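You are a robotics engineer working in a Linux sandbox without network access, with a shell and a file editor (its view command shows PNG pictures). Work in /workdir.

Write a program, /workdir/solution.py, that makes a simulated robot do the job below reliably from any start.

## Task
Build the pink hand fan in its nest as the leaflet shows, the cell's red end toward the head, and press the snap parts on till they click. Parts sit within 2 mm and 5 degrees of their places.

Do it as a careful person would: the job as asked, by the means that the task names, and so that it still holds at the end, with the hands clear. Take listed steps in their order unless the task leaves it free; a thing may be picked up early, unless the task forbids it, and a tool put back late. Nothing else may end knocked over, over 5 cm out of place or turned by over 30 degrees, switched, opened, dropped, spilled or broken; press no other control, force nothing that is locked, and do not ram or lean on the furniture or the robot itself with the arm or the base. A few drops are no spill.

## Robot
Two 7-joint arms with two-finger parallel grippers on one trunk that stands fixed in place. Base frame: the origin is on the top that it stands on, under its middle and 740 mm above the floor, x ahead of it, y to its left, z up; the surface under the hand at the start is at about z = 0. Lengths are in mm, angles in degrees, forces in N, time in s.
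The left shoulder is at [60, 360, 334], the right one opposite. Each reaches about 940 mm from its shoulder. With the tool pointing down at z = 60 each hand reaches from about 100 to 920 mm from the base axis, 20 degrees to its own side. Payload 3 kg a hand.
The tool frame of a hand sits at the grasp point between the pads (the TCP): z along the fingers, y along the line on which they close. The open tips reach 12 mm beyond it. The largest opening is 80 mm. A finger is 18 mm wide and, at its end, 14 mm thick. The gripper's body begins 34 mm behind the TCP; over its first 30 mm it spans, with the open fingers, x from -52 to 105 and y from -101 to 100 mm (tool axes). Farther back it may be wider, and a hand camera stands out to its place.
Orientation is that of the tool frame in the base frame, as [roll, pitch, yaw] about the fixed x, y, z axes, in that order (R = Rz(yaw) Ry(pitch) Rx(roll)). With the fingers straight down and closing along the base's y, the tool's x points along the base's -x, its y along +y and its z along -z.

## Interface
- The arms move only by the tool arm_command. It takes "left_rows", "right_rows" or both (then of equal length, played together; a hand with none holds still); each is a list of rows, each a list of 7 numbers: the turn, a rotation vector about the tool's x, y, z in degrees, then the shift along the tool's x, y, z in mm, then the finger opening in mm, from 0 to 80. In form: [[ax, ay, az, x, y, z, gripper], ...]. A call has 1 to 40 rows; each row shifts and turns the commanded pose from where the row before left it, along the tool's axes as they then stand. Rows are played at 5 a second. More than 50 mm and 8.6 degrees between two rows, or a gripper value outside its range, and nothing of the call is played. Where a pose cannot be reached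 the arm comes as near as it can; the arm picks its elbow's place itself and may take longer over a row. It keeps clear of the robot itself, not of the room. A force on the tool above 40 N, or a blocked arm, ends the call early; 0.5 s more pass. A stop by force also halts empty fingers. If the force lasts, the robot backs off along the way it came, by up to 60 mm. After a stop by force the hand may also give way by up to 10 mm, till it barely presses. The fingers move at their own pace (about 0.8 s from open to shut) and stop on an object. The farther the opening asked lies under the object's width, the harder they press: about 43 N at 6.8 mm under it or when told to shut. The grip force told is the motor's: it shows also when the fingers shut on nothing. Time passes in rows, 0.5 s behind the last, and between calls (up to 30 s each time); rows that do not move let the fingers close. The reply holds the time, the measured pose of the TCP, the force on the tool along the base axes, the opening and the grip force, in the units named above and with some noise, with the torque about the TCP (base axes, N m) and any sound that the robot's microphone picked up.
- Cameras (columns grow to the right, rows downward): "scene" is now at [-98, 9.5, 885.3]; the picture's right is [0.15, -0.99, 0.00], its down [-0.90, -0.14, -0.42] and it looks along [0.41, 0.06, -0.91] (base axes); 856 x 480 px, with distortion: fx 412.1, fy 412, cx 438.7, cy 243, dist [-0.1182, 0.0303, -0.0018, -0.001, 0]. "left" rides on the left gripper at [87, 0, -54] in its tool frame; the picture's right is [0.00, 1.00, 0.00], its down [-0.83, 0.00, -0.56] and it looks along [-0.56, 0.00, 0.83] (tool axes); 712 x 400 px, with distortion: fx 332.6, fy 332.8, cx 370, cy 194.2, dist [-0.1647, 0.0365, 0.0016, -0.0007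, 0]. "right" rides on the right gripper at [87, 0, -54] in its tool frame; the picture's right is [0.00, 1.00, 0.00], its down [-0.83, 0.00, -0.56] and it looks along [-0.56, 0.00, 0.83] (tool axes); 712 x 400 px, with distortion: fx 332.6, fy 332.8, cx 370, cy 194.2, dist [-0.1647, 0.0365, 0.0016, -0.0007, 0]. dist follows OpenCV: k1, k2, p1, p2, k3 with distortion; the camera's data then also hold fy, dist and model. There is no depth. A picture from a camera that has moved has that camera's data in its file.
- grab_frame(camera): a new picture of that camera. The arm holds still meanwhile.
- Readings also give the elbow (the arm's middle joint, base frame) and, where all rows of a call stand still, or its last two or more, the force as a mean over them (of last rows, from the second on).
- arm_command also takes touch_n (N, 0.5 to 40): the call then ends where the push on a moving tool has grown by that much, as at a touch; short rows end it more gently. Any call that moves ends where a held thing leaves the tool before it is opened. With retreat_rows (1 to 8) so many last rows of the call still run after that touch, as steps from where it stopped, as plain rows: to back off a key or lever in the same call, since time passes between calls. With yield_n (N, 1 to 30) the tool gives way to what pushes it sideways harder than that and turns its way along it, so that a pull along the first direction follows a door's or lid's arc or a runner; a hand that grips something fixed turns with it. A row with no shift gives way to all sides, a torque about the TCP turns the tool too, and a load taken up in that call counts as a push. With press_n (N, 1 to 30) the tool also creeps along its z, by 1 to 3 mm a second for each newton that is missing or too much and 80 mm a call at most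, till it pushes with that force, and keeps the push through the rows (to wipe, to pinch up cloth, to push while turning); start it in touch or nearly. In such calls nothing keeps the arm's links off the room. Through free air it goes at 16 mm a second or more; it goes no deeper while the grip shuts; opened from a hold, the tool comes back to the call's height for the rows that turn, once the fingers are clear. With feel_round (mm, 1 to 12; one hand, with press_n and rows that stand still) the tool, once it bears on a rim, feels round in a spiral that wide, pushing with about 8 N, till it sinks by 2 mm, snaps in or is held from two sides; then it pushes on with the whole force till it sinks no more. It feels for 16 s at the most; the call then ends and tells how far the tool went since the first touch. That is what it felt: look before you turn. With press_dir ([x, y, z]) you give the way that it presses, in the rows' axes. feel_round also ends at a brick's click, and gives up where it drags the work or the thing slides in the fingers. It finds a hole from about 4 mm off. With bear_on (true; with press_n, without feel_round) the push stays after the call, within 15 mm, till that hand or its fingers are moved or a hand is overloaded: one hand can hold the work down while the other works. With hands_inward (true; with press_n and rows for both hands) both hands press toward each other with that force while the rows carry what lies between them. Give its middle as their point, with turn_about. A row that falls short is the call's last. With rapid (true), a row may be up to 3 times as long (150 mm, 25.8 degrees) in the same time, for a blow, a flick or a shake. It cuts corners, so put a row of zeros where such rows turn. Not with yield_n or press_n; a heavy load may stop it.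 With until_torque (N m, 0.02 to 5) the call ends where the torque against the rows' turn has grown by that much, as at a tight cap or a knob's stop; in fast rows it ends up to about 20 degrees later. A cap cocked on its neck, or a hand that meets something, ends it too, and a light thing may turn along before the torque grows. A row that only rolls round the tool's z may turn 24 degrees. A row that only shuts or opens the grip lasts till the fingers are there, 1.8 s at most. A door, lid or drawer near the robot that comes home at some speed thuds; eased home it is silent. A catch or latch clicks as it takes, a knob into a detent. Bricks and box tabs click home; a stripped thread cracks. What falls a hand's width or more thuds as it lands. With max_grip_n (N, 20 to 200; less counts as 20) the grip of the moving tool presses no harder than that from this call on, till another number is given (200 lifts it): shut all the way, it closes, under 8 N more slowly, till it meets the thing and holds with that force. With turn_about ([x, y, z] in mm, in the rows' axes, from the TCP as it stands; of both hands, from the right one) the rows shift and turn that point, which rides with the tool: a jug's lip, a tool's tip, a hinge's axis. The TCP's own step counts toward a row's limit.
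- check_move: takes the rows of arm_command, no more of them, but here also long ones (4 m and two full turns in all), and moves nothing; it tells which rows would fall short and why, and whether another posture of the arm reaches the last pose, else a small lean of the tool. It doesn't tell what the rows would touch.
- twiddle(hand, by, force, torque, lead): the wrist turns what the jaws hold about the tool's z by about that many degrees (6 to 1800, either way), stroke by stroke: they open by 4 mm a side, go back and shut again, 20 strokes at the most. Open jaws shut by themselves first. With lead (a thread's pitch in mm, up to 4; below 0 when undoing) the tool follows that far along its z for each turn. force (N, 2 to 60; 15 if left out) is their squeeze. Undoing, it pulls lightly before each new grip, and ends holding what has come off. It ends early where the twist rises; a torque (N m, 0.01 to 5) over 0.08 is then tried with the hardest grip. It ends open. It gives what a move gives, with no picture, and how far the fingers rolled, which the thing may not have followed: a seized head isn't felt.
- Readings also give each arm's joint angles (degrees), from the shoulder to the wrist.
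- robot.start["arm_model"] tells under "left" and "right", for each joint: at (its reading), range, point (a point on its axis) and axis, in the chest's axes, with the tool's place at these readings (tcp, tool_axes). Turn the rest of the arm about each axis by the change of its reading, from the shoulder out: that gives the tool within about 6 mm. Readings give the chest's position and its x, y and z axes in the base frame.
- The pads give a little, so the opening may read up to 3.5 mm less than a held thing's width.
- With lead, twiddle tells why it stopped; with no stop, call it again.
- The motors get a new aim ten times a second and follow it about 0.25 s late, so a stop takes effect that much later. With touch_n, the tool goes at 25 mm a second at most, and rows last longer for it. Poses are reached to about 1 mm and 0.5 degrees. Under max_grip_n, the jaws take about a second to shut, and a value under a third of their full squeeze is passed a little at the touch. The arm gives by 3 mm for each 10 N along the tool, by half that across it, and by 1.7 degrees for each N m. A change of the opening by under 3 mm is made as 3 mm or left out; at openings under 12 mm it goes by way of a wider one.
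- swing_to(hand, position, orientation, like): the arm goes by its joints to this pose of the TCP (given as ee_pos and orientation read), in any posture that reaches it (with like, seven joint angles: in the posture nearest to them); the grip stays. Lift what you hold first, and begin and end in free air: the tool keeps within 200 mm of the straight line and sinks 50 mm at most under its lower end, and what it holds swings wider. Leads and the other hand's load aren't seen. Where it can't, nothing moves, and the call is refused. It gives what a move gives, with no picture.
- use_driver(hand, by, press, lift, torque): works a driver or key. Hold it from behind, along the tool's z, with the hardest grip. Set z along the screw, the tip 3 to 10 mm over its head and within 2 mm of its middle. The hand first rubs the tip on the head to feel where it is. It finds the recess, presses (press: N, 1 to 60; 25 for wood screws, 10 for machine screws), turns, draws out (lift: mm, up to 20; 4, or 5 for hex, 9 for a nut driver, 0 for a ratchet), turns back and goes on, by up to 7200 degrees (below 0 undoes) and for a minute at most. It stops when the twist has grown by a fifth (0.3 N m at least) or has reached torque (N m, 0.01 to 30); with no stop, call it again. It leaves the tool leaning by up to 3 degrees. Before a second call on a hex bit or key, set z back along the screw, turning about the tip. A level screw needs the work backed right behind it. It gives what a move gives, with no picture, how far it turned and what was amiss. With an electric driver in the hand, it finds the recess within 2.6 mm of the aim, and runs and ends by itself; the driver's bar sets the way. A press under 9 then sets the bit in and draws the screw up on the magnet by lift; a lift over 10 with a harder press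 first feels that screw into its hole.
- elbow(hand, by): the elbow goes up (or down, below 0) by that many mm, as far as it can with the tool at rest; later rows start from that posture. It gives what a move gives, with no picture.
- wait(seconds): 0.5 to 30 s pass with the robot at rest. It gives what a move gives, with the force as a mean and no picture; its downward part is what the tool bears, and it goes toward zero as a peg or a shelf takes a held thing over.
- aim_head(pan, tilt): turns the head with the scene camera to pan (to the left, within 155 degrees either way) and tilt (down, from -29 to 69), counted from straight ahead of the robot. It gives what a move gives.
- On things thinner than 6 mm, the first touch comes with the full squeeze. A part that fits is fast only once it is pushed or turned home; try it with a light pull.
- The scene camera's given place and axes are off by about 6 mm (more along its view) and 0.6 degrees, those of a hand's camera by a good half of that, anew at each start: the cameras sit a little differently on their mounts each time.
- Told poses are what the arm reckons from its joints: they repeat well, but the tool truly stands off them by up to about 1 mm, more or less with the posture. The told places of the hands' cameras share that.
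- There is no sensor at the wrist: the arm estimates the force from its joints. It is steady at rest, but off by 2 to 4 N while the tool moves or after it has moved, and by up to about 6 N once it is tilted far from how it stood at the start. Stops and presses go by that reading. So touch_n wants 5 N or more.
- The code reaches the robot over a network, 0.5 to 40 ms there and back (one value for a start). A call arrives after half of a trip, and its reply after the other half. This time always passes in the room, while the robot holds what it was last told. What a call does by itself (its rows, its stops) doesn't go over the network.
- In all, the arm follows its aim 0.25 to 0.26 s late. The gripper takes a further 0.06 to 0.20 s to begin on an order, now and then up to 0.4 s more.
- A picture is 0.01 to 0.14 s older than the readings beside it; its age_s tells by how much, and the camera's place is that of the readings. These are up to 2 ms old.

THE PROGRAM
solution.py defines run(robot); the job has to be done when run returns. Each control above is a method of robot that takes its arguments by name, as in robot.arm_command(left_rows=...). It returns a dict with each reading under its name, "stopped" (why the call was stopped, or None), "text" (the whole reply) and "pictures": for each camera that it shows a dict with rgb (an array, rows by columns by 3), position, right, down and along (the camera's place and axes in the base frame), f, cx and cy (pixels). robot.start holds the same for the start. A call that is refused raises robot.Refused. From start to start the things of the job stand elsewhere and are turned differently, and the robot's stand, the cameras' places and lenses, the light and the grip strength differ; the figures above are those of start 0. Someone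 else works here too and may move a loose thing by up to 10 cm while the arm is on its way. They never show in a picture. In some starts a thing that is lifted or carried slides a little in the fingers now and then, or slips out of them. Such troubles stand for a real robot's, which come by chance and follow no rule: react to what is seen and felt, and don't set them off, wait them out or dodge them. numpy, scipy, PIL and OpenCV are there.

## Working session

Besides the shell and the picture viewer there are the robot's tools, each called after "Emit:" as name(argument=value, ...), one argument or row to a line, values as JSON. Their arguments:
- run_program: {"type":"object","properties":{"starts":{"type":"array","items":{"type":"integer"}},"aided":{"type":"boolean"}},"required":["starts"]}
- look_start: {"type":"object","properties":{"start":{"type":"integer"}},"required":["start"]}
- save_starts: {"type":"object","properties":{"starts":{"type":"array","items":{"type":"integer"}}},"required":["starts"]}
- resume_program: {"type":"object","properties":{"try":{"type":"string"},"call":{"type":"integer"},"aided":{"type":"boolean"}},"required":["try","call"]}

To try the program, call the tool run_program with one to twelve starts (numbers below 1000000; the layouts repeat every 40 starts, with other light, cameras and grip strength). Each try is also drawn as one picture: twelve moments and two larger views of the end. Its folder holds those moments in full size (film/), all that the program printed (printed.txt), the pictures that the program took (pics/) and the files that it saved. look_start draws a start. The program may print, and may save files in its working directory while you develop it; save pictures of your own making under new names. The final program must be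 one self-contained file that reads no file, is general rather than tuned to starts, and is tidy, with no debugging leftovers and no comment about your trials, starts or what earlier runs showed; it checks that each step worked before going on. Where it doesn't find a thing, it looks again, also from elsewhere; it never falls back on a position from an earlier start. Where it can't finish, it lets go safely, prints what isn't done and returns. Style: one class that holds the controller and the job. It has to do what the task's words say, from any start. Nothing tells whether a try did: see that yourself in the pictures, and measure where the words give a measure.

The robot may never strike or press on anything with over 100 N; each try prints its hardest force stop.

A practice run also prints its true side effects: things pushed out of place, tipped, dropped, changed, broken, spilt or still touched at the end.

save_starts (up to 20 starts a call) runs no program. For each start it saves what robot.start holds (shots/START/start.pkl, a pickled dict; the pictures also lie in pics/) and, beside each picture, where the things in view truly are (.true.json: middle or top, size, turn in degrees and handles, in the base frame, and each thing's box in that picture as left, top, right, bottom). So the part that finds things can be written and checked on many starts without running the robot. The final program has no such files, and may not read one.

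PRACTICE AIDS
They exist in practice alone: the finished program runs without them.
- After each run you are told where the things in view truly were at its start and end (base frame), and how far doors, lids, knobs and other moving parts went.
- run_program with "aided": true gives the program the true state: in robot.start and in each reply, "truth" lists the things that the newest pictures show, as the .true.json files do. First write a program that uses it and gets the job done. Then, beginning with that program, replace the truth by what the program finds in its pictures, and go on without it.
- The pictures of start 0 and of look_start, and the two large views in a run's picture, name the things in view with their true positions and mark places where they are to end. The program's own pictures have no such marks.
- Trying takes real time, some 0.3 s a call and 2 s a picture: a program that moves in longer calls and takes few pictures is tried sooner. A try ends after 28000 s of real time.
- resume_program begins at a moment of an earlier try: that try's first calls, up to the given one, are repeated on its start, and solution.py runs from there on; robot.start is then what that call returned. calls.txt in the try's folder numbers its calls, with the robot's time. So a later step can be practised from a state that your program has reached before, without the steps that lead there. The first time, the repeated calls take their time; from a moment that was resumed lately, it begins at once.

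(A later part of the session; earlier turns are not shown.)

```bash
cd /workdir/dev/src; cat 30_edges* 40_parts*
```

```text
# ---------------------------------------------------------------- edge models

# Weights of red, green and blue under which a thing stands out from what lies round it.
TINTS = {"pink": (1, -1, 0), "light": (0.4, 0.3, 0.3), "dark": (-0.3, -0.4, -0.3), "yellow": (0.6, 0.4, -1),
         "blue": (-0.3, -0.7, 1), "red": (1, -0.7, -0.3), "green": (0, 1, -1.2), "black": (0.5, -1, 0),
         "pale": (1, 0, 0)}


def prism(outline, bottom, top, tint=None, shown="top bottom sides", pose=np.eye(4)):
    """A convex body with points on its edges, each with the edge's direction and its two face normals.

    shown names the edges to look for. "crease" adds the top rim where both of its faces are in view;
    "face" is the top rim where only the top face is.
    """
    up, edges = np.array([0, 0, 1.0]), []
    steps = np.c_[np.roll(outline, -1, 0) - outline, np.zeros(len(outline))]
    normals = np.cross(unit(steps), up)
    for i, (corner, step) in enumerate(zip(np.c_[outline, np.zeros(len(outline))], steps)):
        count = max(1, round(norm(step) / min(5, 1 + norm(step) / 8)))
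        for point in corner + step * (np.arange(count)[:, None] + 0.5) / count:
            if "top" in shown or "face" in shown:
                edges.append([point + top * up, unit(step), normals[i], up])
            if "bottom" in shown:
                edges.append([point + bottom * up, unit(step), normals[i], -up])
        if "sides" in shown:
            count = int(np.clip((top - bottom) / 3, 1, 16))
            edges += [[corner + up * (bottom + (top - bottom) * (k + 0.5) / count), up, normals[i], normals[i - 1]]
                      for k in range(count)]
    edges = np.array(edges).reshape(-1, 4, 3)
    corners = np.array([[*corner, z] for z in (bottom, top) for corner in outline])
    body = SimpleNamespace(edges=edges, corners=corners, planes=hull_planes(corners), tint=tint,
                           crease=("crease" in shown) & (edges[:, 3, 2] == 1), face="face" in shown)
    return posed(pose, [body])[0]


def hull_planes(corners):
    return np.unique(ConvexHull(corners).equations.round(5), axis=0)


def solid(corners):
    """A convex body without edges to look for."""
    return SimpleNamespace(edges=np.zeros((0, 4, 3)), corners=corners, planes=hull_planes(corners), tint=None)


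def posed(pose, model):
    """The bodies of a model, moved by a pose."""
    moved = []
    for body in model:
        body = SimpleNamespace(**vars(body))
        body.corners, body.planes, body.edges = placed(pose, body.corners), body.planes @ inv(pose), body.edges @ pose[:3, :3].T
        body.edges[:, 0] += pose[:3, 3]
        moved.append(body)
    return moved


def entry(planes, rays):
    """Where rays from the origin enter a convex body, in their own lengths; infinite where they miss it."""
    slope = rays @ planes[:, :3].T
    depth = -planes[:, 3] / np.where(np.abs(slope) < 1e-9, 1e-9, slope)
    first, last = np.where(slope < 0, depth, 0).max(1), np.where(slope >= 0, depth, np.inf).min(1)
    return np.where(first < last, first, np.inf)


def finger_bodies(opening):
    """The fingers, a little enlarged, in the tool frame."""
    profile = ((10.5, -1.5, 13.5), (10.5, 16, 13.5), (10.5, -1.5, -12), (14, 42, -40), (14, 8, -40))
    return [solid(np.array([[side * x, sign * (opening / 2 + y), z] for side in (1, -1) for x, y, z in profile]))
            for sign in (1, -1)]


def told_pose(picture):
    axes = np.transpose([picture["right"], picture["down"], picture["along"]])
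    return pose_of(picture["position"], Rotation.from_matrix(axes).as_matrix())


def project(view, points):
    """Pixels of points that are given in the camera's frame."""
    x, y = points[..., 0] / points[..., 2], points[..., 1] / points[..., 2]
    k1, k2, p1, p2 = view.dist[:4]
    r2 = x * x + y * y
    radial = 1 + k1 * r2 + k2 * r2 * r2
    bent = [x * radial + 2 * p1 * x * y + p2 * (r2 + 2 * x * x), y * radial + 2 * p2 * x * y + p1 * (r2 + 2 * y * y)]
    return np.stack(bent, -1) * view.focal + view.centre


def in_sight(view, points, border=4):
    """Which points, given in the camera's frame, fall into the picture."""
    ahead = points[..., 2] > 0.5 * norm(points, axis=-1)
    pixels = project(view, np.where(ahead[..., None], points, (0, 0, 1)))
    return ahead & (pixels > border).all(-1) & (pixels < np.array(view.rgb.shape[1::-1]) - 1 - border).all(-1)


def visible_edges(view, model):
    """Points, directions, outward normals and tints of the edges that a model in the camera's frame shows."""
    found = []
    for body in (body for body in model if body.tint):
        point, along, first, second = body.edges.transpose(1, 0, 2)
        sees_first, sees_second = (first * point).sum(1) < 0, (second * point).sum(1) < 0
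        crease = body.crease & sees_first & sees_second
        keep = ((sees_first != sees_second) | crease) & (sees_second | (not body.face)) & in_sight(view, point)
        point, along, crease = point[keep], along[keep], crease[keep]
        outward = unit(np.cross(point, along))
        outward *= np.sign((outward * (first[keep] + second[keep] * ~crease[:, None])).sum(1))[:, None]
        keep = np.ones(len(point), bool)
        for other in model + view.covers:
            if other is not body and len(point):
                outside = entry(other.planes, point + 0.8 * outward)
                keep &= np.minimum(outside, entry(other.planes, point - 0.8 * outward)) > 1 - 2 / norm(point, axis=1)
                if other.tint == body.tint and not other.face:
                    keep &= crease | np.isinf(outside)
        tints = np.where(crease[:, None], TINTS["light"], TINTS[body.tint])
        found.append(np.stack([point, along, outward, tints], 1)[keep])
    return np.concatenate(found).transpose(1, 0, 2)


def find_edges(view, model, pose, reach):
    """Looks across each edge of a model, up to reach pixels either way, for the step that the picture shows."""
    point, along, outward, tints = visible_edges(view, posed(pose, model))
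    pixel = project(view, point)
    tangent = unit(project(view, point + 0.1 * along) - pixel)
    normal = tangent[:, ::-1] * (1, -1)
    normal *= np.sign(((project(view, point + 0.1 * outward) - pixel) * normal).sum(1))[:, None]
    offsets = np.arange(-reach - 2, reach + 2.1, 0.5)
    line = pixel[:, None] + normal[:, None] * offsets[:, None]
    profile = np.zeros(line.shape[:2] + (3,))
    for aside in (-1.5, 0, 1.5) if len(point) else ():
        spots = (line + aside * tangent[:, None]).astype(np.float32)
        profile += cv2.remap(view.rgb, spots, None, cv2.INTER_LINEAR, borderMode=cv2.BORDER_REPLICATE) / 3
    fall = -2 * gaussian_filter1d(profile, 1.6, order=1, axis=1)
    drop = (fall * tints[:, None]).sum(2)
    peak = (drop[:, 1:-1] >= drop[:, :-2]) & (drop[:, 1:-1] >= drop[:, 2:])
    merit = np.where(peak, drop[:, 1:-1] * np.exp(-0.5 * (offsets[1:-1] / reach) ** 2), 0)
    best = merit.argmax(1) + 1
    before, top, after = (drop[np.arange(len(best)), best + k] for k in (-1, 0, 1))
    offset = offsets[best] + 0.25 * np.clip((before - after) / np.minimum(before - 2 * top + after, -1e-6), -1, 1)
    weight = np.clip(top / 6, 0, 1) * (top > 1.5) * (merit.max(1) > 0)
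    return placed(inv(pose), point), pixel + normal * offset[:, None], normal, weight


def fit_edges(views, model, poses_for, spread, reaches):
    """Fits the numbers, each expected within its spread of 0, from which poses_for gives the model in each camera.

    Returns them with the share of the model's visible edge points that the pictures bear out, and their count.
    """
    spread, numbers = np.asarray(spread, float), np.zeros(len(spread))

    def misses(values):
        return np.concatenate([((project(view, placed(pose, point)) - pixel) * normal).sum(1) for view, pose,
                               (point, pixel, normal, _) in zip(views, poses_for(values * spread), edges)])

    for reach in reaches:
        edges = [find_edges(view, model, pose, reach) for view, pose in zip(views, poses_for(numbers * spread))]
        strength, miss = np.concatenate([edge[3] for edge in edges]), misses(numbers)
        slopes = np.array([(misses(numbers + step) - miss) / 1e-3 for step in 1e-3 * np.eye(len(spread))]).T
        change = np.zeros(len(spread))
        for scale in reach * np.array([1, 0.5, 0.25, 0.17, 0.17, 0.17]):
            weighted = slopes.T * strength ** 2 / (scale ** 2 + (miss + slopes @ change) ** 2)
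            change = -np.linalg.solve(weighted @ slopes + np.eye(len(spread)), weighted @ miss + numbers)
        numbers = numbers + change
    agree = (np.abs(misses(numbers)) < 0.8) & (strength > 0.3)
    return numbers * spread, agree.sum() / max(len(agree), 1), agree.sum()


def fit_pose(views, model, pose, spread, reaches=(8, 5, 3, 2.5)):
    """Refines the pose of a model; spread is its doubt along and about the model's x, y and z."""
    cameras = [inv(view.pose) @ pose for view in views]
    six, share, count = fit_edges(views, model, lambda six: [camera @ nudge(six) for camera in cameras], spread, reaches)
    return SimpleNamespace(pose=pose @ nudge(six), share=share, count=count)



def edge_field(view):
    """For each pixel the direction of its edge as a doubled angle, so that it reads the same on any background."""
    smooth = cv2.GaussianBlur(view.rgb, (0, 0), 0.9)
    across, down = cv2.Sobel(smooth, -1, 1, 0) / 8, cv2.Sobel(smooth, -1, 0, 1) / 8
    field = np.dstack([(across ** 2 - down ** 2).sum(2), 2 * (across * down).sum(2)])
    return field / ((across ** 2 + down ** 2).sum(2, keepdims=True) + 25)


def follow(before, after, model, moves):
    """How well each of some moves takes the edges of a model, given in the camera's frame, from one view to another."""
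    first, second = edge_field(before), edge_field(after)
    rows, columns = np.nonzero(norm(first, axis=2) > 0.4)
    pixels = (np.c_[columns, rows] - before.centre) / before.focal
    rays = np.c_[cv2.undistortPoints(pixels[:, None], np.eye(3), np.asarray(before.dist, float))[:, 0], np.ones(len(rows))]
    depth = np.min([entry(body.planes - (0, 0, 0, 0.9), rays) for body in model], 0)
    depth[np.min([entry(body.planes, rays) for body in before.covers], 0) < depth + 3] = np.inf
    keep = np.flatnonzero(np.isfinite(depth))
    keep = keep[::1 + len(keep) // 1200]
    points, wanted = rays[keep] * depth[keep, None], first[rows[keep], columns[keep]]
    pixels = project(after, np.array([placed(move, points) for move in moves])).astype(np.float32)
    return (cv2.remap(second, pixels, None, cv2.INTER_LINEAR) * wanted).sum((1, 2)) / (wanted ** 2).sum()

# ---------------------------------------------------------------- the nest and the parts

PLATE = 10.0        # top of the nest's plate
NEST = [prism(oblong(-188, 68, -68, 68), 0, PLATE, "pale", "top"),
        prism(oblong(-177, -168.6, -12, 12), PLATE, 17, "dark", "top bottom"),
        *(prism(oblong(-158, -140, y, y + 9.3), PLATE, 17, "dark", "top bottom") for y in (17.7, -27)),
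        *(prism(sector(48.7, 57, a - 20, a + 20), PLATE, 17, "dark", "top bottom") for a in (0, 115, -115)),
        *(prism(circle(4, x, y), PLATE, 11, "dark", "top bottom") for x in (-178, 58) for y in (58, -58))]
BLADE = np.array([(11.5, -5.9), (25.4, -11.6), (36.9, -11.5), (40.5, -4.6), (40.3, 8.7), (36.2, 13.4), (11.7, 3.5)])


def dot(outline, height, tint):
    """A flat mark or a hole in a top face."""
    return prism(outline, height, height + 0.02, tint, "top bottom")


# Each model has its origin at its underside and, where it has a direction, +x toward the fan's head.
MODELS = {
    "back shell": [prism(circle(48), 0, 14, "pink"), prism(circle(45.5), 14, 17.2, "pink", "top"),
                   prism(oblong(-168.2, -44, -17.1, 17.1), 0, 9.7, "pink", "top bottom"),
                   prism(oblong(-92.5, -89.6, -6, 6), 9.7, 18.7, "red", "top sides")],
    "motor": [prism(circle(12), 0, 13), prism(circle(11.7), 13, 14, "pale", "top crease"), dot(circle(9.75), 14, "dark"),
              dot(circle(7.1), 14.02, "light"), prism(circle(3.55), 14.04, 18, "yellow"), prism(circle(1.5), 18, 25)],
    "clamp ring": [prism(circle(16.7), 0, 10, "black", "top crease"), dot(circle(7.75), 10, "dark")],
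    "rotor": [prism(circle(12.5), 0, 14, "yellow", "top crease"),
              *(prism(BLADE, -0.5, 0.5, "yellow", "top bottom", shift(z=4.1, yaw=a) @ turn(0, 16.5))
                for a in range(38, 360, 60))],
    "front guard": [prism(circle(48.1), 0.3, 23.1, "light", "top bottom sides crease"),
                    prism(circle(13.85), 24, 32, "pale", "top crease")],
    "badge": [prism(circle(17.2), 0, 10.2, "yellow", "top crease")],
    "cell": posed(shift(z=9) @ turn(1, 90), [prism(circle(9), -32.3, 22.3, "blue"), prism(circle(9), 22.3, 31.4, "red"),
                                             prism(circle(9), 31.4, 32.5, "blue", "face")]),
    "switch board": [prism(oblong(-20, 12, -12, 12), 0, 1.6, "green", "top bottom"),
                     prism(oblong(-6, 6, -6, 6), 1.6, 9.3, "black"), prism(circle(3), 9.3, 18.8, "light", "top sides"),
                     prism(oblong(-18, -12.4, -3, 3), 1.6, 2.6, "black", "top bottom")],
    "handle shell": [prism(oblong(-59.3, 59.3, -17.1, 17.1), 0, 17.4, "pink"), dot(circle(4.5, 40.5), 17.4, "dark")],
    "push button": [prism(circle(7.5), 0.4, 8, "light", "bottom sides"), prism(circle(7.15), 8, 9, "light", "top")],
}


def patch(colours, outline, bottom, top):
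    return colours, np.array([[*corner, z] for z in (bottom, top) for corner in outline])


# What each thing looks like: patches of colour, painted in turn. A patch without a colour may have any.
LOOKS = {
    "nest": [patch("white grey black pink gold brass", oblong(-188, 68, -68, 68), 0, PLATE)],
    "cell rest": [patch("grey white", oblong(-50, 50, -45, 45), 0, 5)],
    "back shell": [patch("pink red", oblong(-168, -44, -17, 17), 0, 11), patch("pink", circle(48), 0, 18),
                   patch("pink grey black", circle(41), 17, 18)],
    "motor": [patch("", circle(12), 0, 14), patch("grey black brass white", circle(11.5), 13, 14),
              patch("grey black brass", circle(10), 13, 14), patch("", circle(7), 14, 15),
              patch("brass gold yellow", circle(4), 14, 17)],
    "clamp ring": [patch("black", circle(17), 0, 10), patch("mat black", circle(9), 9, 10)],
    "rotor": [("yellow gold brass", body.corners) for body in MODELS["rotor"]],
    "front guard": [patch("white grey", circle(48), 0, 23), patch("white grey black", circle(44), 22, 23),
                    patch("white", circle(14), 24, 32)],
    "badge": [patch("", circle(18), 0, 10), patch("gold brass", circle(17.5), 9, 10)],
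    "cell": [("blue", MODELS["cell"][0].corners), ("red pink", MODELS["cell"][1].corners),
             *(("", placed(shift(x, 0, 9) @ turn(1, 90), level(circle(9), 0))) for x in (-32.3, 32.5))],
    "switch board": [patch("green", oblong(-20, 12, -12, 12), 0, 1.6), patch("black green grey", oblong(-6, 6, -6, 6), 2, 9),
                     patch("white grey", circle(2.5), 10, 19)],
    "handle shell": [patch("pink", oblong(-59.5, 59.5, -17, 17), 0, 17)],
    "push button": [patch("white grey", circle(7.5), 0, 9), patch("white", circle(6), 8, 9)],
}
# After what turn a thing looks the same again, and in what steps it is sought.
TURNS = {"nest": (360, 10), "cell rest": (180, 10), "back shell": (360, 8), "rotor": (60, 10), "cell": (360, 15),
         "switch board": (360, 20), "handle shell": (180, 10)}


def tent(margin):
    """The leaflet, with its origin under the middle of its lower edge."""
    return np.array([[x, y, z] for y in (-210 - margin, 210 + margin)
                     for x, z in ((-margin, 0), (193, 0), (92 - margin, 266 + margin), (104, 266 + margin))], float)


LOOKS["leaflet"] = [("", tent(0)), (" ".join(("white", "grey", "black", "pink", "gold", "brass", "yellow")),
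                                    np.array([[x, y, z] for y in (-210, 210) for x, z in ((0, 0), (14, 40))], float))]
CELL_REST = [prism(oblong(-50, 50, -45, 45), 0, 5, "pale", "top"), prism(oblong(-45, 45, -30, 30), 5, 18)]


FOOT = np.r_[circle(72)[::6], [(4, 96), (4, -96), (-150, 72), (-150, -72)]]
ARM_BASE = [solid(np.r_[level(FOOT, 0), level(FOOT, 8), level(circle(58)[::5], 142), level(oblong(-140, 0, -55, 55), 100)]),
            solid(np.r_[level(circle(58)[::5], 142), level(oblong(-55, 55, -130, 130), 290),
                        level(oblong(-55, 55, -130, 130), 395)])]
ROBOT_BODY = [prism(circle(54), 0, 47), prism(oblong(-30, 68, -29, 29), 47, 93),
              prism(circle(21), 0, 860, pose=shift(z=60) @ turn(1, -6.5)),
              *(body for side in SIDES for body in posed(shift(*SHOULDER[side][:2]), ARM_BASE))]
# The controller lets no hand but its fingers come inside these.
COLUMNS = [prism(circle(103, *SHOULDER[side][:2])[::4], 0, 400) for side in SIDES]

ANY, ACROSS, LENGTHWISE = range(0, 360, 20), (0, 180), (90, 270)


def hold(width, tips, top, x=0, yaws=ACROSS):
    """A way to hold a part: the width between the pads, how low the fingertips go, how high the part is there,
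    the place along the part and the yaws of the hand."""
    return SimpleNamespace(width=width, tips=tips, top=top, x=x, yaws=yaws)


def part(seat, least, main, *spare, turns=(0,), snaps=0, thumb=(0, 0), rides=False, shy=0):
    """How a part is handled.

    seat: x and z of its place in the back shell. turns: the yaws at which it may go there.
    least: the lowest colour score worth a closer look. rides: whether it is apt to lie on other things.
    main: the hold that serves to fit it. spare: holds that only get it out of a tight spot.
    snaps: how far it stands proud of its seat before it clicks in, if it does.
    thumb: height of its top and the opening of the fingers that press on it.
    shy: how far from the fan's head it keeps while it comes down past it.
    """
    return SimpleNamespace(seat=shift(seat[0], 0, seat[1]), least=least, main=main, spare=spare or [main], turns=turns,
                           round=len(turns) > 1, snaps=snaps, thumb=thumb, rides=rides, shy=shy)


# In the order of the leaflet.
PARTS = {
    "back shell": part((0, 0), 0.4, hold(34.3, 1.5, 9.7, -66), *(hold(34.3, 1, 9.7, x) for x in (-66, -90, -115))),
    "motor": part((0, 3), 0.5, hold(24, 6.8, 14, yaws=ANY), *(hold(24, tips, 14, yaws=ANY) for tips in (1, 5)), turns=ANY),
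    "clamp ring": part((0, 9), 0.52, hold(34, 1.5, 10, yaws=ANY), hold(34, 0.5, 10, yaws=ANY),
                       turns=ANY, snaps=1.5, thumb=(10, 14)),
    "rotor": part((0, 20), 0.55, hold(25, 8.3, 14, yaws=ANY), turns=range(0, 360, 60), snaps=1.5, thumb=(14, 0)),
    "front guard": part((0, 14), 0.53, hold(28, 24.8, 32, yaws=ANY), turns=ANY, snaps=1.5, thumb=(32, 0)),
    "badge": part((0, 38), 0.68, hold(36, 2, 10, yaws=ANY), hold(36, 0.5, 10, yaws=ANY),
                  turns=ANY, snaps=1.5, thumb=(10, 0)),
    "cell": part((-126.6, 4.6), 0.42, hold(18, 6.5, 13), *(hold(18, 1.5, 13, x) for x in (0, 12, -12, 23, -23)),
                 *(hold(65, tips, 18, yaws=LENGTHWISE) for tips in (3, 11.5)), snaps=5.2, thumb=(18, 0), rides=True),
    "switch board": part((-68, 14), 0.3, hold(12, 3, 9.3), hold(12, 2.5, 9.3, yaws=range(0, 360, 90)),
                         hold(6, 10.5, 18.8, yaws=ANY), rides=True),
    "handle shell": part((-108.5, 10.2), 0.55, hold(34, 4, 17.4),
                         *(hold(34, tips, 17.4, x) for tips in (2, 11.5) for x in (0, 25, -25, 45, -45)),
                         snaps=1.5, thumb=(17, 0), shy=2.5),
    "push button": part((-68, 28), 0.5, hold(15, 2, 9, yaws=ANY), hold(15, 0.3, 9, yaws=ANY),
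                        turns=ACROSS, snaps=1.5, thumb=(9, 0)),
}
MODELS["cell rest"] = CELL_REST
HOVER = 50.0        # how far above a grip or a seat the hand stops to look


def main_grip(name, yaw):
    """The tool's pose, in a part's frame, for the hold that serves to fit it."""
    main = PARTS[name].main
    return shift(main.x, 0, main.tips, yaw) @ DOWN @ shift(z=-TIP)
```

```bash
cd /workdir/dev/src; cat 50_maps* 60_class*
```

```text
# ---------------------------------------------------------------- maps of the table

CELL = 2.0                              # side of a map cell
MAP_CORNER = np.array([-160.0, -800.0])
MAP_SHAPE = (500, 940)                  # cells along x and along y
CLUTTER = 70.0                          # how tall anything is taken to be that is neither bare mat nor a known thing
# Colours under light in which the nest's plate is 200, 200, 200.
PALETTE = {"mat": [(30, 92, 94), (18, 55, 56)], "green": [(36, 85, 48)], "pink": [(205, 155, 183), (140, 96, 118)],
           "yellow": [(220, 190, 60)], "gold": [(225, 188, 110)], "brass": [(135, 120, 90)], "white": [(205, 208, 218)],
           "grey": [(118, 124, 136)], "black": [(52, 60, 65), (24, 27, 29)], "blue": [(55, 95, 190)], "red": [(200, 55, 55)]}


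def map_cells(points):
    cells = np.clip(((points[..., :2] - MAP_CORNER) / CELL).round().astype(int), 0, np.array(MAP_SHAPE) - 1)
    return cells[..., 0], cells[..., 1]


def map_points(height):
    cells = np.indices(MAP_SHAPE).transpose(1, 2, 0)
    return np.dstack([MAP_CORNER + CELL * cells, np.full(MAP_SHAPE, height)])


def footprints():
    """The map cells at the arms' bases."""
    return np.min([norm((map_points(0) - SHOULDER[side])[..., :2], axis=-1) for side in SIDES], 0) < 115


def fill(canvas, corners, value):
    """Paints the convex hull of some corners, given as columns and rows."""
    hull = cv2.convexHull((np.asarray(corners) * 16).round().astype(np.int32))
    cv2.fillConvexPoly(canvas, hull, value, cv2.LINE_8, 4)


def top_view(view, points):
    """The colours that a view shows at some points, and which of them it sees."""
    free = np.ones(view.rgb.shape[:2], np.uint8)
    for body in view.covers:
        fill(free, project(view, body.corners), 0)
    points = placed(inv(view.pose), points)
    seen = in_sight(view, points, 1)
    pixels = project(view, np.where(seen[..., None], points, (0, 0, 1))).astype(np.float32)
    return cv2.remap(view.rgb, pixels, None, cv2.INTER_LINEAR), seen & (cv2.remap(free, pixels, None, 0) > 0)


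def is_mat(colours):
    red, green, blue = np.moveaxis(colours, -1, 0)
    return (red < 0.68 * green) & (blue > 0.66 * green) & (blue < 1.2 * green)


def colour_shares(colours):
    """For each colour of the palette, how well each pixel goes with it."""
    def features(rgb):
        red, green, blue = np.moveaxis(np.log(np.asarray(rgb, np.float32) + 10), -1, 0)
        return np.stack([red - green, blue - green, 0.35 * green], -1)

    pixels = features(colours)
    likes = [sum(np.exp(-((pixels - shade) ** 2).sum(-1) / 0.03) for shade in features(shades)) + 1e-12
             for shades in PALETTE.values()]
    return dict(zip(PALETTE, likes / np.sum(likes, 0)))


def stencils(look, pose, camera, half):
    """Masks, by colour, of a thing as a camera sees it against the table, and a mask of its surroundings."""
    labels, names = np.zeros((4 * half + 2, 4 * half + 2), np.uint8), [None]
    for colours, corners in look:
        points = placed(pose, corners)
        points = camera + (points - camera) * ((camera[2] - pose[2, 3]) / (camera[2] - points[:, 2:]))
        names += [colours] * (colours not in names)
        fill(labels, (points - pose[:3, 3])[:, 1::-1] * 2 / CELL + 2 * half + 0.5, names.index(colours))
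    away = cv2.distanceTransform((labels == 0).astype(np.uint8), cv2.DIST_L2, 3) * CELL / 2
    masks = [(name, labels == i) for i, name in enumerate(names) if name] + [(None, (away > 3) & (away < 10))]
    return [(name, cv2.resize(mask.astype(np.float32), None, fx=0.5, fy=0.5, interpolation=cv2.INTER_AREA))
            for name, mask in masks if mask.any()]


def match(view, look, near, radius, yaws, count=1):
    """The best scores and poses for a thing's colours within a square round a point."""
    reach = max(norm(corners[:, :2], axis=1).max() + 1.5 * corners[:, 2].max() for _, corners in look)
    half, span = int((1.15 * reach + 12) / CELL), int(radius / CELL)
    offsets = CELL * (np.indices((2 * (span + half) + 1,) * 2).transpose(1, 2, 0) - span - half)
    colours, seen = top_view(view, near + np.dstack([offsets, 0 * offsets[..., 0]]))
    shares = colour_shares(colours)
    maps = {name: sum(shares[colour] for colour in name.split()) for name, _ in look if name}
    main = next(iter(maps))
    other = (0.4 if {"grey", "black"} & set(main.split()) else 0.85) * (1 - maps[main])
    maps[None] = np.maximum(shares["mat"] + 0.7 * shares["green"], other)
    maps = {name: np.where(seen, values, 0.25).astype(np.float32) for name, values in maps.items()}
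    scores = []
    for yaw in yaws:
        masks = stencils(look, shift(*near, yaw), view.pose[:3, 3], half)
        agree = [cv2.matchTemplate(maps[name], mask / mask.sum(), cv2.TM_CCORR) for name, mask in masks]
        weights = [mask.sum() ** 0.3 for _, mask in masks[:-1]]
        scores.append(np.exp(np.average(np.log(np.maximum(agree[:-1], 0.02)), 0, weights)) * agree[-1])
    best, found = np.max(scores, 0), []
    for _ in range(count):
        row, column = np.unravel_index(best.argmax(), best.shape)
        yaw = yaws[np.argmax([score[row, column] for score in scores])]
        found.append((best[row, column], shift(*near + CELL * np.array([row - span, column - span, 0]), yaw)))
        cv2.circle(best, (int(column), int(row)), int(max(20, 0.6 * reach) / CELL), 0, -1)
    return found


def spot(view, name, near, radius, count=3):
    """Likely places of a thing in a view, best first, each as a score and a pose."""
    period, step = TURNS.get(name, (1, 1))
    found = []
    for _, pose in match(view, LOOKS[name], np.asarray(near, float), radius, np.arange(0, period, step), count):
        yaws = yaw_of(pose) + (step * np.arange(-2, 3) / 3 if period > 1 else np.zeros(1))
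        found += match(view, LOOKS[name], pose[:3, 3], 16, yaws)
    return sorted(found, key=lambda item: -item[0])


def silhouette(view, bodies, margin):
    """The map cells that some bodies hide from a view, with a margin round them."""
    hidden, camera = np.zeros(MAP_SHAPE, np.uint8), view.pose[:3, 3]
    for body in bodies:
        shadow = camera + (body.corners - camera) * (camera[2] / np.maximum(camera[2] - body.corners[:, 2:], 20))
        fill(hidden, (np.r_[shadow, body.corners][:, :2] - MAP_CORNER)[:, ::-1] / CELL, 1)
    return cv2.dilate(hidden, cv2.getStructuringElement(cv2.MORPH_ELLIPSE, (2 * int(margin / CELL) + 1,) * 2)) > 0



# ---------------------------------------------------------------- the controller and the job

class FanBuilder:
    """Drives the two arms and builds the fan."""

    def __init__(self, robot):
        self.robot = robot
        self.state = dict(robot.start)
        self.opening = {side: 80.0 for side in SIDES}
        self.aim = {}               # where a hand is commanded to be, as far as that is known
        self.mount = {side: inv(self.tool(side)) @ told_pose(robot.start["pictures"][side]) for side in SIDES}
        self.mount["scene"] = np.eye(4)
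        self.gains = {camera: np.ones(3) for camera in self.mount}
        self.nest = None            # pose of the nest
        self.nest_for = {}          # pose of the nest as each arm with a calibrated camera reckons it
        self.fan = shift(z=PLATE)   # pose of the back shell in the nest
        self.room = ROBOT_BODY      # bodies that stay where they are
        self.leaflet = None
        self.flat = footprints()    # map cells on which nothing unknown stands
        self.clutter = None         # distance from each map cell to anything that is not known to be flat
        self.places = {}            # pose of each part that lies loose
        self.misled = []            # names and places that did not stand a closer look
        self.built = []             # names of the parts that sit in the fan
        self.barred = []            # sides and tool poses of grips that did not work
        self.clicked = False
        self.held = None            # side, name and pose in the tool of the part in a hand

    # ------------------------------------------------------------ readings and short moves

    def call(self, control, **arguments):
        reply = getattr(self.robot, control)(**arguments)
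        self.state.update(reply)
        if control not in ("wait", "grab_frame"):
            self.aim = {}
        self.clicked |= any(word in str(reply.get("heard")) for word in ("snap", "click"))
        return reply

    def tool(self, side):
        rotation = Rotation.from_euler("xyz", self.state[side + "_orientation"], degrees=True)
        return pose_of(self.state[side + "_ee_pos"], rotation.as_matrix())

    def joints(self, side):
        return np.array(self.state[side + "_joint angles"], float)

    def force(self, side):
        return np.array(self.state[side + "_force"], float)

    def rows_to(self, side, goal, step):
        """Rows that lead straight to a goal, step mm at a time."""
        way = inv(self.aim.get(side, self.tool(side))) @ goal
        rotation = turn_vector(way)
        count = int(np.clip(np.ceil(max(norm(way[:3, 3]) / step, norm(rotation) / 6)), 1, 38))
        return [[*(rotation / count).tolist(), *(way[:3, 3] @ nudge(np.r_[0, 0, 0, rotation * i / count])[:3, :3]
                                                 / count).tolist(), self.opening[side]] for i in range(count)]

    def glide(self, side, goal, step=20.0, **options):
        """Moves a hand in a straight line and tells whether it got there."""
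        for _ in range(3):
            reply = self.call("arm_command", **{side + "_rows": self.rows_to(side, goal, step)}, **options)
            if options or "left the tool" not in str(reply["stopped"]):
                break
        miss = inv(goal) @ self.tool(side)
        if not reply["stopped"] and norm(miss[:3, 3]) < 2:
            self.aim[side] = goal @ nudge(0.35 * np.r_[miss[:3, 3], turn_vector(miss)])
        return not reply["stopped"] and norm(miss[:3, 3]) < 4

    def can_glide(self, side, goal):
        return "fall short" not in self.robot.check_move(**{side + "_rows": self.rows_to(side, goal, 20.0)})["text"]

    def set_fingers(self, side, opening):
        self.opening[side] = float(opening)
        return self.call("arm_command", **{side + "_rows": [[0, 0, 0, 0, 0, 0, self.opening[side]]]})

    # ------------------------------------------------------------ long moves

    def tool_balls(self, side):
        """The hand, its fingers and what it holds, as balls in the tool frame."""
        if not self.held or self.held.side != side:
            return np.r_[HAND_BALLS, finger_balls(self.opening[side])]
        corners = np.concatenate([body.corners[::3] for body in posed(self.held.pose, MODELS[self.held.name])])
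        fingers = finger_balls(self.state[side + "_grip_width"])
        return np.r_[HAND_BALLS, fingers, np.c_[corners, np.ones(len(corners))]]

    def obstacles(self, without=None):
        return self.room + self.known_bodies(without)

    def known_bodies(self, without=None):
        """The nest, the fan as far as it is built, and the loose things."""
        bodies = posed(self.nest, self.station()) if self.nest is not None else []
        return bodies + [body for name, pose in self.places.items() if name != without
                         for body in posed(pose, MODELS[name])]

    def station(self):
        """The nest and what is built in it, in the nest's frame."""
        return NEST + [body for name in self.built for body in posed(self.fan @ PARTS[name].seat, MODELS[name])]

    def gaps(self, centres, radii, bodies):
        """The gap from each ball to the bodies and to what stands, unknown, on the table."""
        gap = clearance(centres, radii, bodies)
        if self.clutter is not None:
            row, column = map_cells(centres)
            gap = np.minimum(gap, np.hypot(self.clutter[row, column], np.maximum(centres[..., 2] - CLUTTER, 0)) - radii)
        return gap

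    def posture_for(self, side, poses, bodies, in_tool):
        """The easiest clear posture for the first pose from which rows reach the others, and its cost."""
        found = postures(side, poses[0], 3)
        cost = strain(found) + 0.15 * np.abs(found - self.joints(side)).sum(1)
        for pose in poses[1:]:
            others = postures(side, pose, 3)
            if not len(found) or not len(others):
                return None, np.inf
            apart = cdist(found, others)
            cost += np.where(apart.min(1) < 35, 0.5 * strain(others[apart.argmin(1)]), np.inf)
        order = np.argsort(cost)[:40]
        centres, radii = arm_balls(side, found[order], in_tool)
        clear = (self.gaps(centres, radii, bodies) > 8) & (clearance(centres, radii, COLUMNS) > 3)
        clear = (clear & ((centres[..., 2] - radii > 50) | (radii < 60))).all(1)
        order = order[clear & np.isfinite(cost[order])]
        return (found[order[0]], cost[order[0]]) if len(order) else (None, np.inf)

    def swing_is_clear(self, side, start, goal, bodies, in_tool):
        """Whether the joints can go evenly from one posture to another without the arm meeting anything."""
        share = np.linspace(0, 1, 5 + int(np.abs(goal - start).max() / 2.5))[:, None]
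        path = start + share * (goal - start)
        tcp, axes = link_frames(side, path)[7]
        if norm(tcp - tcp[0] - share * (tcp[-1] - tcp[0]), axis=1).max() > 170:
            return False
        if tcp[:, 2].min() < min(tcp[0, 2], tcp[-1, 2]) - 35 or (self.held and axes[:, 2, 2].max() > -0.6):
            return False
        centres, radii = arm_balls(side, path, in_tool)
        gap = np.minimum(self.gaps(centres, radii, bodies), centres[..., 2] - radii).min(1)
        near_ends = np.minimum(gap[0] + 0.1 * norm(tcp - tcp[0], axis=1), gap[-1] + 0.1 * norm(tcp - tcp[-1], axis=1))
        return (gap > np.minimum(18, near_ends - 3)).all()

    def route(self, side, goal, refused):
        """The quickest row of clear swings to a posture, or None."""
        start, bodies, in_tool = self.joints(side), self.obstacles() + COLUMNS, self.tool_balls(side)
        stations = way_stations(side, start, goal)
        stations = stations[self.gaps(*arm_balls(side, stations, in_tool), bodies).min(1) > 18]
        nodes = np.r_[[start, goal], stations]
        cost = 40 + cdist(nodes, nodes)
        if self.held:
            cost += 0.5 * link_frames(side, nodes)[7][0][:, 2]
        for first, second in refused:
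            cost[np.ix_(norm(nodes - first, axis=1) < 8, norm(nodes - second, axis=1) < 8)] = np.inf
        checked = set()
        for _ in range(800):
            before = dijkstra(cost, indices=0, return_predecessors=True)[1]
            if before[1] < 0:
                break
            path = [1]
            while path[0]:
                path.insert(0, before[path[0]])
            for leg in zip(path, path[1:]):
                if leg not in checked and not self.swing_is_clear(side, *nodes[list(leg)], bodies, in_tool):
                    cost[leg] = np.inf
                    break
                checked.add(leg)
            else:
                return nodes[path[1:]]
        return None

    def swing(self, side, goal):
        """Swings an arm to a posture, in shorter legs where the controller finds no way for a long one.

        Returns the last reply, or None where even a short leg is refused.
        """
        pose = tool_at(side, goal)
        angles = Rotation.from_matrix(pose[:3, :3]).as_euler("xyz", degrees=True)
        try:
            return self.call("swing_to", hand=side, position=pose[:3, 3].tolist(), orientation=angles.tolist(),
                             like=goal.tolist())
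        except self.robot.Refused:
            start = self.joints(side)
        if norm(np.r_[goal[0] + goal[2] - start[0] - start[2], (goal - start)[[1, 3, 4, 5, 6]]]) < 20:
            return None
        reply = self.swing(side, (start + goal) / 2)
        moved = norm(self.joints(side) - start) > 3
        return reply if reply is None or reply["stopped"] else self.swing(side, goal) if moved else None

    def travel(self, side, goal):
        """Takes an arm to a posture and tells whether it got there."""
        refused = []
        for _ in range(5):
            hopeless = sum(np.array_equal(station, goal) for _, station in refused) > 1
            path = None if hopeless else self.route(side, goal, refused)
            if path is None:
                return False
            for station in path:
                reply = self.swing(side, station)
                if reply is None:
                    refused.append((self.joints(side), station))
                    break
                if reply["stopped"]:
                    if "left the tool" not in reply["stopped"]:
                        return False
                    if self.held:
                        self.note_loose()
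                        return False
                    break
            else:
                return True
        return False

    def park(self, side):
        """Folds an arm up, out of the other's way and out of the scene camera's view."""
        return np.abs(self.joints(side) - PARKED).max() < 12 or self.travel(side, PARKED)

    def take_turn(self, side):
        """Parks the other arm."""
        if not self.park(SIDES[1 - SIDES.index(side)]):
            raise RuntimeError("an arm finds no way to its parking place")
        return True

    # ------------------------------------------------------------ pictures

    def snap(self, camera):
        """Takes a picture and returns it as a view."""
        if camera in SIDES:
            self.call("wait", seconds=0.5)
        return self.view_of(camera, self.call("grab_frame", camera=camera)["pictures"][camera])

    def view_of(self, camera, picture):
        """A picture in even colours, with its camera's pose and lens and with the bodies that cover part of it."""
        rgb = (picture["rgb"] * self.gains[camera]).astype(np.float32)
        mat = rgb[::4, ::4][is_mat(rgb[::4, ::4])]
        if len(mat) > 500:
            rgb *= np.float32(PALETTE["mat"][0][1] / np.median(mat[:, 1]))
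        carrier = self.tool(camera) if camera in SIDES else told_pose(picture)
        view = SimpleNamespace(camera=camera, pose=carrier @ self.mount[camera], rgb=rgb,
                               focal=np.array([picture["f"], picture["fy"]]), dist=picture["dist"],
                               centre=np.array([picture["cx"], picture["cy"]]), covers=[])
        if camera in SIDES:
            view.covers = posed(inv(self.mount[camera]), finger_bodies(self.state[camera + "_grip_width"]))
        return view
```

```bash
cd /workdir/dev/src; cat 70_calib*; cat ../hooks.py
```

```text
class FanBuilder(FanBuilder):  #JOIN
    def view_from(self, side, point, distance, yaws):
        """Aims a hand's camera at a point from the easiest of some directions and returns its view, or None."""
        bodies, in_tool, options = self.obstacles(), self.tool_balls(side), []
        for yaw in yaws:
            posture, cost = self.posture_for(side, [shift(*point, yaw) @ DOWN @ shift(*-(EYE + distance * GAZE))],
                                             bodies, in_tool)
            options.append((posture, cost - 30 * (yaw == yaws[0])))
        for posture, _ in sorted(options, key=lambda option: option[1])[:3]:
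            if posture is not None and self.take_turn(side) and self.travel(side, posture):
                return self.snap(side)
        return None

    def find_nest(self, view, near, radius):
        """The pose of the nest in a view, or None. Its plate sets the camera's white balance."""
        fits = [fit_pose([view], self.station(), pose @ flip, [5, 5, 5, 0.1, 0.1, 3], (8, 5, 3, 2.5))
                for _, pose in spot(view, "nest", near, radius, 2)
                for flip in (np.eye(4), shift(-120, yaw=180))]
        fit = max(fits, key=lambda fit: fit.count)
        if fit.share < 0.4 or fit.count < 100:
            return None
        spots = np.array([[(x, y, PLATE) for x in range(-170, 50, 6) for y in (-60, -52, -44, -36, 36, 60)]])
        colours, seen = top_view(view, placed(fit.pose, spots))
        plate = np.median(colours[seen], 0)
        self.gains[view.camera] = self.gains[view.camera] * plate[1] / plate
        return fit.pose

    def find_room(self, view):
        """Places the leaflet, the next station's leaflet, and a wall at the mat's far edge and at its left one."""
        yaws = yaw_of(self.nest) + np.arange(-9, 10, 3)
        self.leaflet = match(view, LOOKS["leaflet"], placed(self.nest, (140, 0, 0)), 100, yaws)[0][1]
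        colours, seen = top_view(view, map_points(0))
        mat = cv2.erode((is_mat(colours) & seen).astype(np.uint8), np.ones((9, 9))) > 0
        far, left = placed(inv(self.nest), map_points(0)[mat]).max(0)[:2]
        walls = [prism(oblong(far, 2000, -2000, 2000), 0, 1500), prism(oblong(-2000, 2000, left, 2000), 0, 1500)]
        leaflets = posed(self.leaflet, [solid(tent(5))]) + posed(self.nest @ shift(100, -900), [solid(tent(25))])
        self.room = ROBOT_BODY + posed(self.nest, walls) + leaflets

    def get_bearings(self):
        """Finds the nest and the room with the scene camera, which looks round if it must."""
        view, (pan, tilt) = self.view_of("scene", self.robot.start["pictures"]["scene"]), (0, 60)
        for aside in (0, 25, -25, 50, -50, None):
            pose = self.find_nest(view, (380, 150, 0), 420)
            if pose is not None:
                self.nest = shift(*pose[:2, 3], 0, yaw_of(pose))
                self.find_room(view)
                return self.carve(view)
            if aside is not None:
                for side in SIDES:
                    self.glide(side, shift(-30, 0, 50) @ self.tool(side))
                self.call("aim_head", pan=pan + aside, tilt=tilt)
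                view = self.snap("scene")
        raise RuntimeError("the nest was not found")

    def calibrate(self, side):
        """Finds how a hand's camera sits on its mount from views of the nest from several sides."""
        nest, views = self.nest, []
        for x, distance, yaws in ((-55, 250, (0, 30, -30)), (10, 165, (-90, -60, -30)), (-130, 165, (-90, -60, -120)),
                                  (-130, 165, (90, 60, 120)), (10, 165, (90, 60, 30)), (-90, 180, (180, 150, -150))):
            view = self.view_from(side, placed(nest, (x, 0, PLATE)), distance, yaws)
            if view and not views:
                seen = self.find_nest(view, nest[:3, 3], 50)
                nest = nest if seen is None else shift(*seen[:2, 3], 0, yaw_of(nest))
            views += [view] if view else []
        if len(views) < 3:
            return
        cameras = [inv(view.pose) @ nest for view in views]

        def poses_for(numbers):
            return [inv(nudge(numbers[:6])) @ camera @ nudge(numbers[6:12]) @ shift(*offset)
                    for camera, offset in zip(cameras, numbers[12:].reshape(-1, 3))]

        spread = np.r_[5, 5, 5, 0.5, 0.5, 0.5, 8, 8, 0.02, 0.01, 0.01, 2, np.full(3 * len(views), 0.06)]
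        numbers, share, _ = fit_edges(views, NEST, poses_for, spread, (24, 16, 10, 6, 4, 3, 2.5, 2.5))
        if share > 0.5:
            self.mount[side] = self.mount[side] @ nudge(numbers[:6])
            self.nest = self.nest_for[side] = nest @ nudge(numbers[6:12])

    # ------------------------------------------------------------ finding the parts

    def carve(self, view):
        """Adds what a view shows of bare mat and known things to the map of where nothing unknown stands."""
        points = map_points(0)
        colours, seen = top_view(view, points)
        if view.camera in SIDES:
            seen &= norm(points - view.pose[:3, 3], axis=-1) < 3 * view.pose[2, 3]
        self.flat |= seen & (is_mat(colours) | silhouette(view, self.known_bodies(), 12))
        unknown = cv2.morphologyEx((~self.flat).astype(np.uint8), cv2.MORPH_OPEN, np.ones((5, 5)))
        self.clutter = CELL * cv2.distanceTransform(1 - unknown, cv2.DIST_L2, 5)

    def note_parts(self, view, names, near, radius):
        """Enters the things that a view shows by their colours."""
        view = SimpleNamespace(**vars(view))
        leaflet = posed(inv(view.pose) @ self.leaflet, [solid(tent(8))])
        view.covers = view.covers + leaflet * bool((leaflet[0].corners[:, 2] > 0.5 * norm(leaflet[0].corners, axis=1)).all())
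        for name in names:
            taken = [] if name in PARTS and PARTS[name].rides else self.known_bodies()
            centre = np.concatenate([body.corners for body in MODELS[name]]).mean(0) * (1, 1, 0) + (0, 0, 2)
            options = [(score * 0.6 ** sum(other == name and norm(place - pose[:3, 3]) < 25 for other, place in self.misled),
                        pose) for score, pose in spot(view, name, near, radius)
                       if clearance(placed(pose, centre)[None], 0.0, taken + self.room)[0] > 0]
            score, pose = max(options, key=lambda option: option[0], default=(0, None))
            if score > (PARTS[name].least if name in PARTS else 0.6):
                self.places[name] = pose

    def survey(self):
        """Looks over the table with both arms parked, and starts a new list and map of what lies on it."""
        for side in SIDES:
            self.park(side)
        view = self.snap("scene")
        seen = self.find_nest(view, self.nest[:3, 3], 50)
        if seen is not None and self.nest_for:
            self.mount["scene"] = self.mount["scene"] @ inv(view.pose) @ self.nest @ inv(seen) @ view.pose
        view = self.view_of("scene", self.state["pictures"]["scene"])
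        self.find_room(view)
        self.places, self.flat = {}, footprints()
        wanted = ["back shell", "front guard", "rotor", "badge", "handle shell", "cell rest", "clamp ring", "motor",
                  "push button", "cell", "switch board"]
        self.note_parts(view, [name for name in wanted if name not in self.built], placed(self.nest, (-110, 0, 0)), 520)
        self.carve(view)

    def search(self, name):
        """Looks for a part that is not on the list: with the scene camera, then from above with the hands."""
        self.survey()
        spots = [placed(self.nest, (x, y, 0)) for x in (-330, -130, 60) for y in (-400, -150, 150, 400)]
        while name not in self.places and spots:
            hidden = map_points(0)[~self.flat][::20]
            point = spots.pop(int(np.argmax([(norm(hidden - point, axis=1) < 130).sum() for point in spots])))
            for side in sorted(self.nest_for, key=lambda side: abs(norm((point - SHOULDER[side])[:2]) - 450)):
                view = self.view_from(side, point, 300, range(0, 360, 45))
                if view:
                    missing = [other for other in PARTS if other not in self.places and other not in self.built]
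                    self.note_parts(view, missing, point, 260)
                    self.carve(view)
                    break
        if name not in self.places and any(other == name for other, _ in self.misled):
            self.misled = [entry for entry in self.misled if entry[0] != name]
            self.survey()
        return name in self.places

    def fit_part(self, view, name, guess):
        """Fits a part's edges from a rough pose: flat on the mat or, where that suits them better, raised or leaning."""
        model, yaw = MODELS[name], 6 if name in TURNS else 0.01
        guesses = [guess] + [guess @ shift(yaw=180)] * (name in ("handle shell", "switch board"))
        flat = max((fit_pose([view], model, shift(*start[:2, 3], 0, yaw_of(start)), [5, 5, 0.02, 0.01, 0.01, yaw],
                             (*first, 5, 3, 2.5)) for start in guesses for first in ((8,), (20, 12, 8))),
                   key=lambda fit: fit.count)
        if flat.share > 0.75 and not PARTS[name].rides:
            return flat
        toward = (view.pose[:3, 3] - guess[:3, 3]) / view.pose[2, 3]
        leans = [np.eye(4), turn(1, 18), turn(1, -18)] + [turn(0, 18), turn(0, -18)] * (name != "cell")
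        spread = [5, 5, 5, 0.01 if name == "cell" else 10, 10, yaw]
        free = max((fit_pose([view], model, shift(*toward * rise) @ start @ lean, spread, (12, 8, 5, 3, 2.5, 2.5))
                    for start in (flat.pose, *guesses) for rise in (0, 10) for lean in leans), key=lambda fit: fit.count)
        askew = free.pose[2, 3] > 3 or tilt_of(free.pose) > 6
        return free if askew and free.count > 1.1 * flat.count else flat

    def examine(self, view, name):
        """Measures a part, and the things round it, in a hand's view. A part that isn't there leaves the list.

        Tells whether the measure is sure: a good fit, or one that bears out what was believed.
        """
        believed, sure = self.places.pop(name), False
        for other, pose in self.places.items():
            if tilt_of(pose) < 1 and in_sight(view, placed(inv(view.pose), pose[:3, 3]), 20):
                fit = fit_pose([view], MODELS[other], pose, [4, 4, 0.02, 0.01, 0.01, 3 if other in TURNS else 0.01])
                if fit.share > 0.6 and fit.count > 25:
                    self.places[other] = fit.pose
        for score, guess in spot(view, name, believed[:3, 3] * (1, 1, 0), 130, 2):
            fit = self.fit_part(view, name, guess) if score > 0.6 * PARTS[name].least else None
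            if fit and fit.share > 0.5 and fit.count > 20:
                self.places[name], change = fit.pose, inv(believed) @ fit.pose
                turned = abs(wrapped(yaw_of(change), 360 if name == "handle shell" else TURNS.get(name, (1,))[0]))
                sure = fit.share > 0.7 or (norm(change[:3, 3]) < 3 and max(turned, tilt_of(change)) < 6)
                break
        else:
            self.misled.append((name, believed[:3, 3]))
        self.carve(view)
        return sure
import pickle,time,traceback
np.set_printoptions(suppress=True,linewidth=200,precision=2)
def six(T): return np.r_[T[:3,3],turn_vector(T)]
TN={'fan back shell':'back shell','small fan motor':'motor','motor clamp ring':'clamp ring','six-bladed rotor':'rotor','front guard':'front guard','guard badge':'badge','rechargeable cell':'cell','switch board':'switch board','handle shell':'handle shell','push button':'push button','hand fan leaflet':'leaflet','cell rest':'cell rest'}
import builtins
LOG=open('log.txt','w')
def print(*a,**k):
    builtins.print(*a,file=LOG,flush=True)
    if str(a[0]).startswith(('The fan','Stopped','real')): builtins.print(*a)
FOLLOW=[]; follow0=follow
def follow(*a):
    r=follow0(*a); FOLLOW.append(r.max()); return r
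class Dev(FanBuilder):
    def __init__(s,robot):
        super().__init__(robot); s.shots=[]; s.truth={}; s.note(robot.start); s.tag=''; s.n=0; s.pressing=False; s.log=None
    def note(s,r):
        for t in r.get('truth') or []: s.truth[TN.get(t['name'],t['name'])]=t
    def call(s,c,**a):
        try: r=super().call(c,**a)
        except s.robot.Refused as e:
            print('  REFUSED',c,a.get('hand'),np.round(a.get('position',0)),np.round(s.joints(a['hand'])).astype(int).tolist() if 'hand' in a else '',np.round(a.get('like',0)).astype(int).tolist(),str(e)[:30]); raise
        s.note(r); s.n+=1
        if c=='swing_to' and (r['stopped'] or np.abs(s.joints(a['hand'])-a['like']).max()>8): print('  swing',a['hand'],np.round(a['position']),np.round(a['like']),np.round(s.joints(a['hand'])-a['like']),r['stopped'])
        if s.pressing and c=='arm_command': side=[k for k in SIDES if k+'_rows' in a][0]; s.plog.append('%.1f/%.0f'%((s.tool(side)-s.goal)[2,3],s.force(side)[2]))
        if r.get('heard') and not s.pressing: print('  HEARD',r['heard'],s.n)
        if r.get('stopped') and 'as much as was asked' not in r['stopped']: print('  STOP',s.n,c,r['stopped'][:200])
        if 'feel_round' in a: print('  FEEL',r['stopped'])
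        return r
    def snap(s,cam):
        v=super().snap(cam); d=dict(vars(v)); d['rgb']=np.clip(v.rgb,0,255).astype('u1'); d['tag']=s.tag; d['mount']=s.mount[cam]
        if cam in SIDES: d['tool']=s.tool(cam); d['w']=s.state[cam+'_grip_width']
        d.update(truth=dict(s.truth),nest=s.nest,fan=s.fan,built=list(s.built),places=dict(s.places),held=s.held and {k:v for k,v in vars(s.held).items() if k!='view'},time=s.state['time'],flat=np.packbits(s.flat),room=[solid(b.corners) for b in s.room],leaflet=s.leaflet,nest_for=dict(s.nest_for),joints={k:s.joints(k) for k in SIDES}); s.shots.append(d); return v
    def route(s,side,goal,refused):
        t=time.process_time(); p=super().route(side,goal,refused); t=time.process_time()-t
        if p is None or len(p)>2 or t>1: print('  route',side,np.round(tool_at(side,goal)[:3,3]),None if p is None else len(p),len(refused),round(t,1))
        return p
    def calibrate(s,side):
        s.tag='nest'; super().calibrate(side); print('calib',side,six(s.mount[side]),six(s.nest_for[side])[[0,1,5]] if side in s.nest_for else None,s.gains[side],s.state['time'])
    def survey(s):
        s.tag='scene'; super().survey(); print('survey',s.n,' '.join(f'{n.split()[-1]}({p[0,3]:.0f},{p[1,3]:.0f})' for n,p in s.places.items()))
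    def search(s,n):
        print(' search',n); r=super().search(n); print(' search ->',r); return r
    def install(s,n): print('=====',n,s.n,s.state['time']); super().install(n)
    def hover_over(s,n,f):
        s.tag='hover '+n; return super().hover_over(n,f)
    def choose_grip(s,n,f,leaning=True):
        t=time.process_time(); g=super().choose_grip(n,f,leaning)
        if not leaning: print(' handy?',n,np.round(s.places[n][:2,3]),round(yaw_of(s.places[n])),g and (g.side,round(g.cost),g.direct)); return g
        print(' grip',n,None if g is None else (g.side,round(g.cost),'direct' if g.direct else 'aside',g.opening,round(yaw_of(g.tool@DOWN)),round(tilt_of(g.tool@DOWN)),'drawn' if g.drawn is not None else '',np.round(g.posture).astype(int).tolist()),round(time.process_time()-t,1)); return g
    def fit_part(s,v,n,g):
        f=super().fit_part(v,n,g); print(' fit',n,six(f.pose)[:3],round(yaw_of(f.pose)),'tilt',round(tilt_of(f.pose)),round(f.share,2),f.count); return f
    def examine(s,v,n):
        r=super().examine(v,n)
        if not r: print(' unsure',n,n in s.places)
        return r
    def take(s,n,g):
        r=super().take(n,g); print(' take',r,s.n,s.state[g.side+'_grip_width'],s.state[g.side+'_finger_force']); return r
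    def measure_grip(s,g,v):
        s.shots[-1]['tag']='gripped '+s.held.name; was=s.held.pose; super().measure_grip(g,v); print(' gripped',six(s.held.pose@inv(was))[[0,1,2,5]],s.rel())
    def rel(s):
        t=s.truth.get(s.held.name)
        return t and ('TRUE',placed(inv(s.tool(s.held.side)),t['centre']).round(1).tolist(),t['tilt'],round(wrapped(t['yaw']+90-yaw_of(s.tool(s.held.side)@DOWN),180)))
    def glide(s,side,goal,step=20.0,**o):
        r=super().glide(side,goal,step,**o)
        if s.log is not None: s.log.append((s.tool(side)-goal)[:3,3].round(1).tolist())
        return r
    def follow_slide(s,v):
        r=super().follow_slide(v); print(' slide',r,six(s.held.pose@inv(s.held.gripped))[[0,2,4]],np.round(FOLLOW[-4:],2),s.rel()); return r
    def fit_fan(s,v):
        p=super().fit_fan(v); print(' fan',six(inv(s.nest_for[v.camera])@p@inv(s.fan))[[0,1,2,5]],six(s.fan)[[0,1,5]]); return p
    def lower(s,side,goal,*o):
        s.log=[]; h=super().lower(side,goal,*o); s.goal=goal; print(' lower',round(h,1),s.log[-3:],s.force(side),s.n); s.log=None; return h
    def press(s,side,limit,lowest,rest):
        n=s.n; s.plog=[]; s.pressing=True; super().press(side,limit,lowest,rest); s.pressing=False; print(' press',s.clicked,' '.join(s.plog),(s.tool(side)-s.goal)[:2,3])
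    def insert(s):
        s.tag='over '+s.held.name; n=s.held.name; r=super().insert()
        t=s.truth.get(n); print(' insert',r,t and (t['centre'],t['foot_top_z'],t['yaw'],t['tilt'])); return r
    def move_aside(s,n,**k): print('--- move aside',n,k); return super().move_aside(n,**k)
    def put_aside(s):
        n=s.held.name; s.tag='aside '+n; r=super().put_aside(); print(' aside',n,r,six(s.places[n])[[0,1,5]] if n in s.places else None); return r
def run(robot):
    x=Dev(robot); t=time.time()
    try: x.build()
    finally: pickle.dump(x.shots,open('shots.pkl','wb')); print('real',round(time.time()-t),'cpu',round(time.process_time()))
```

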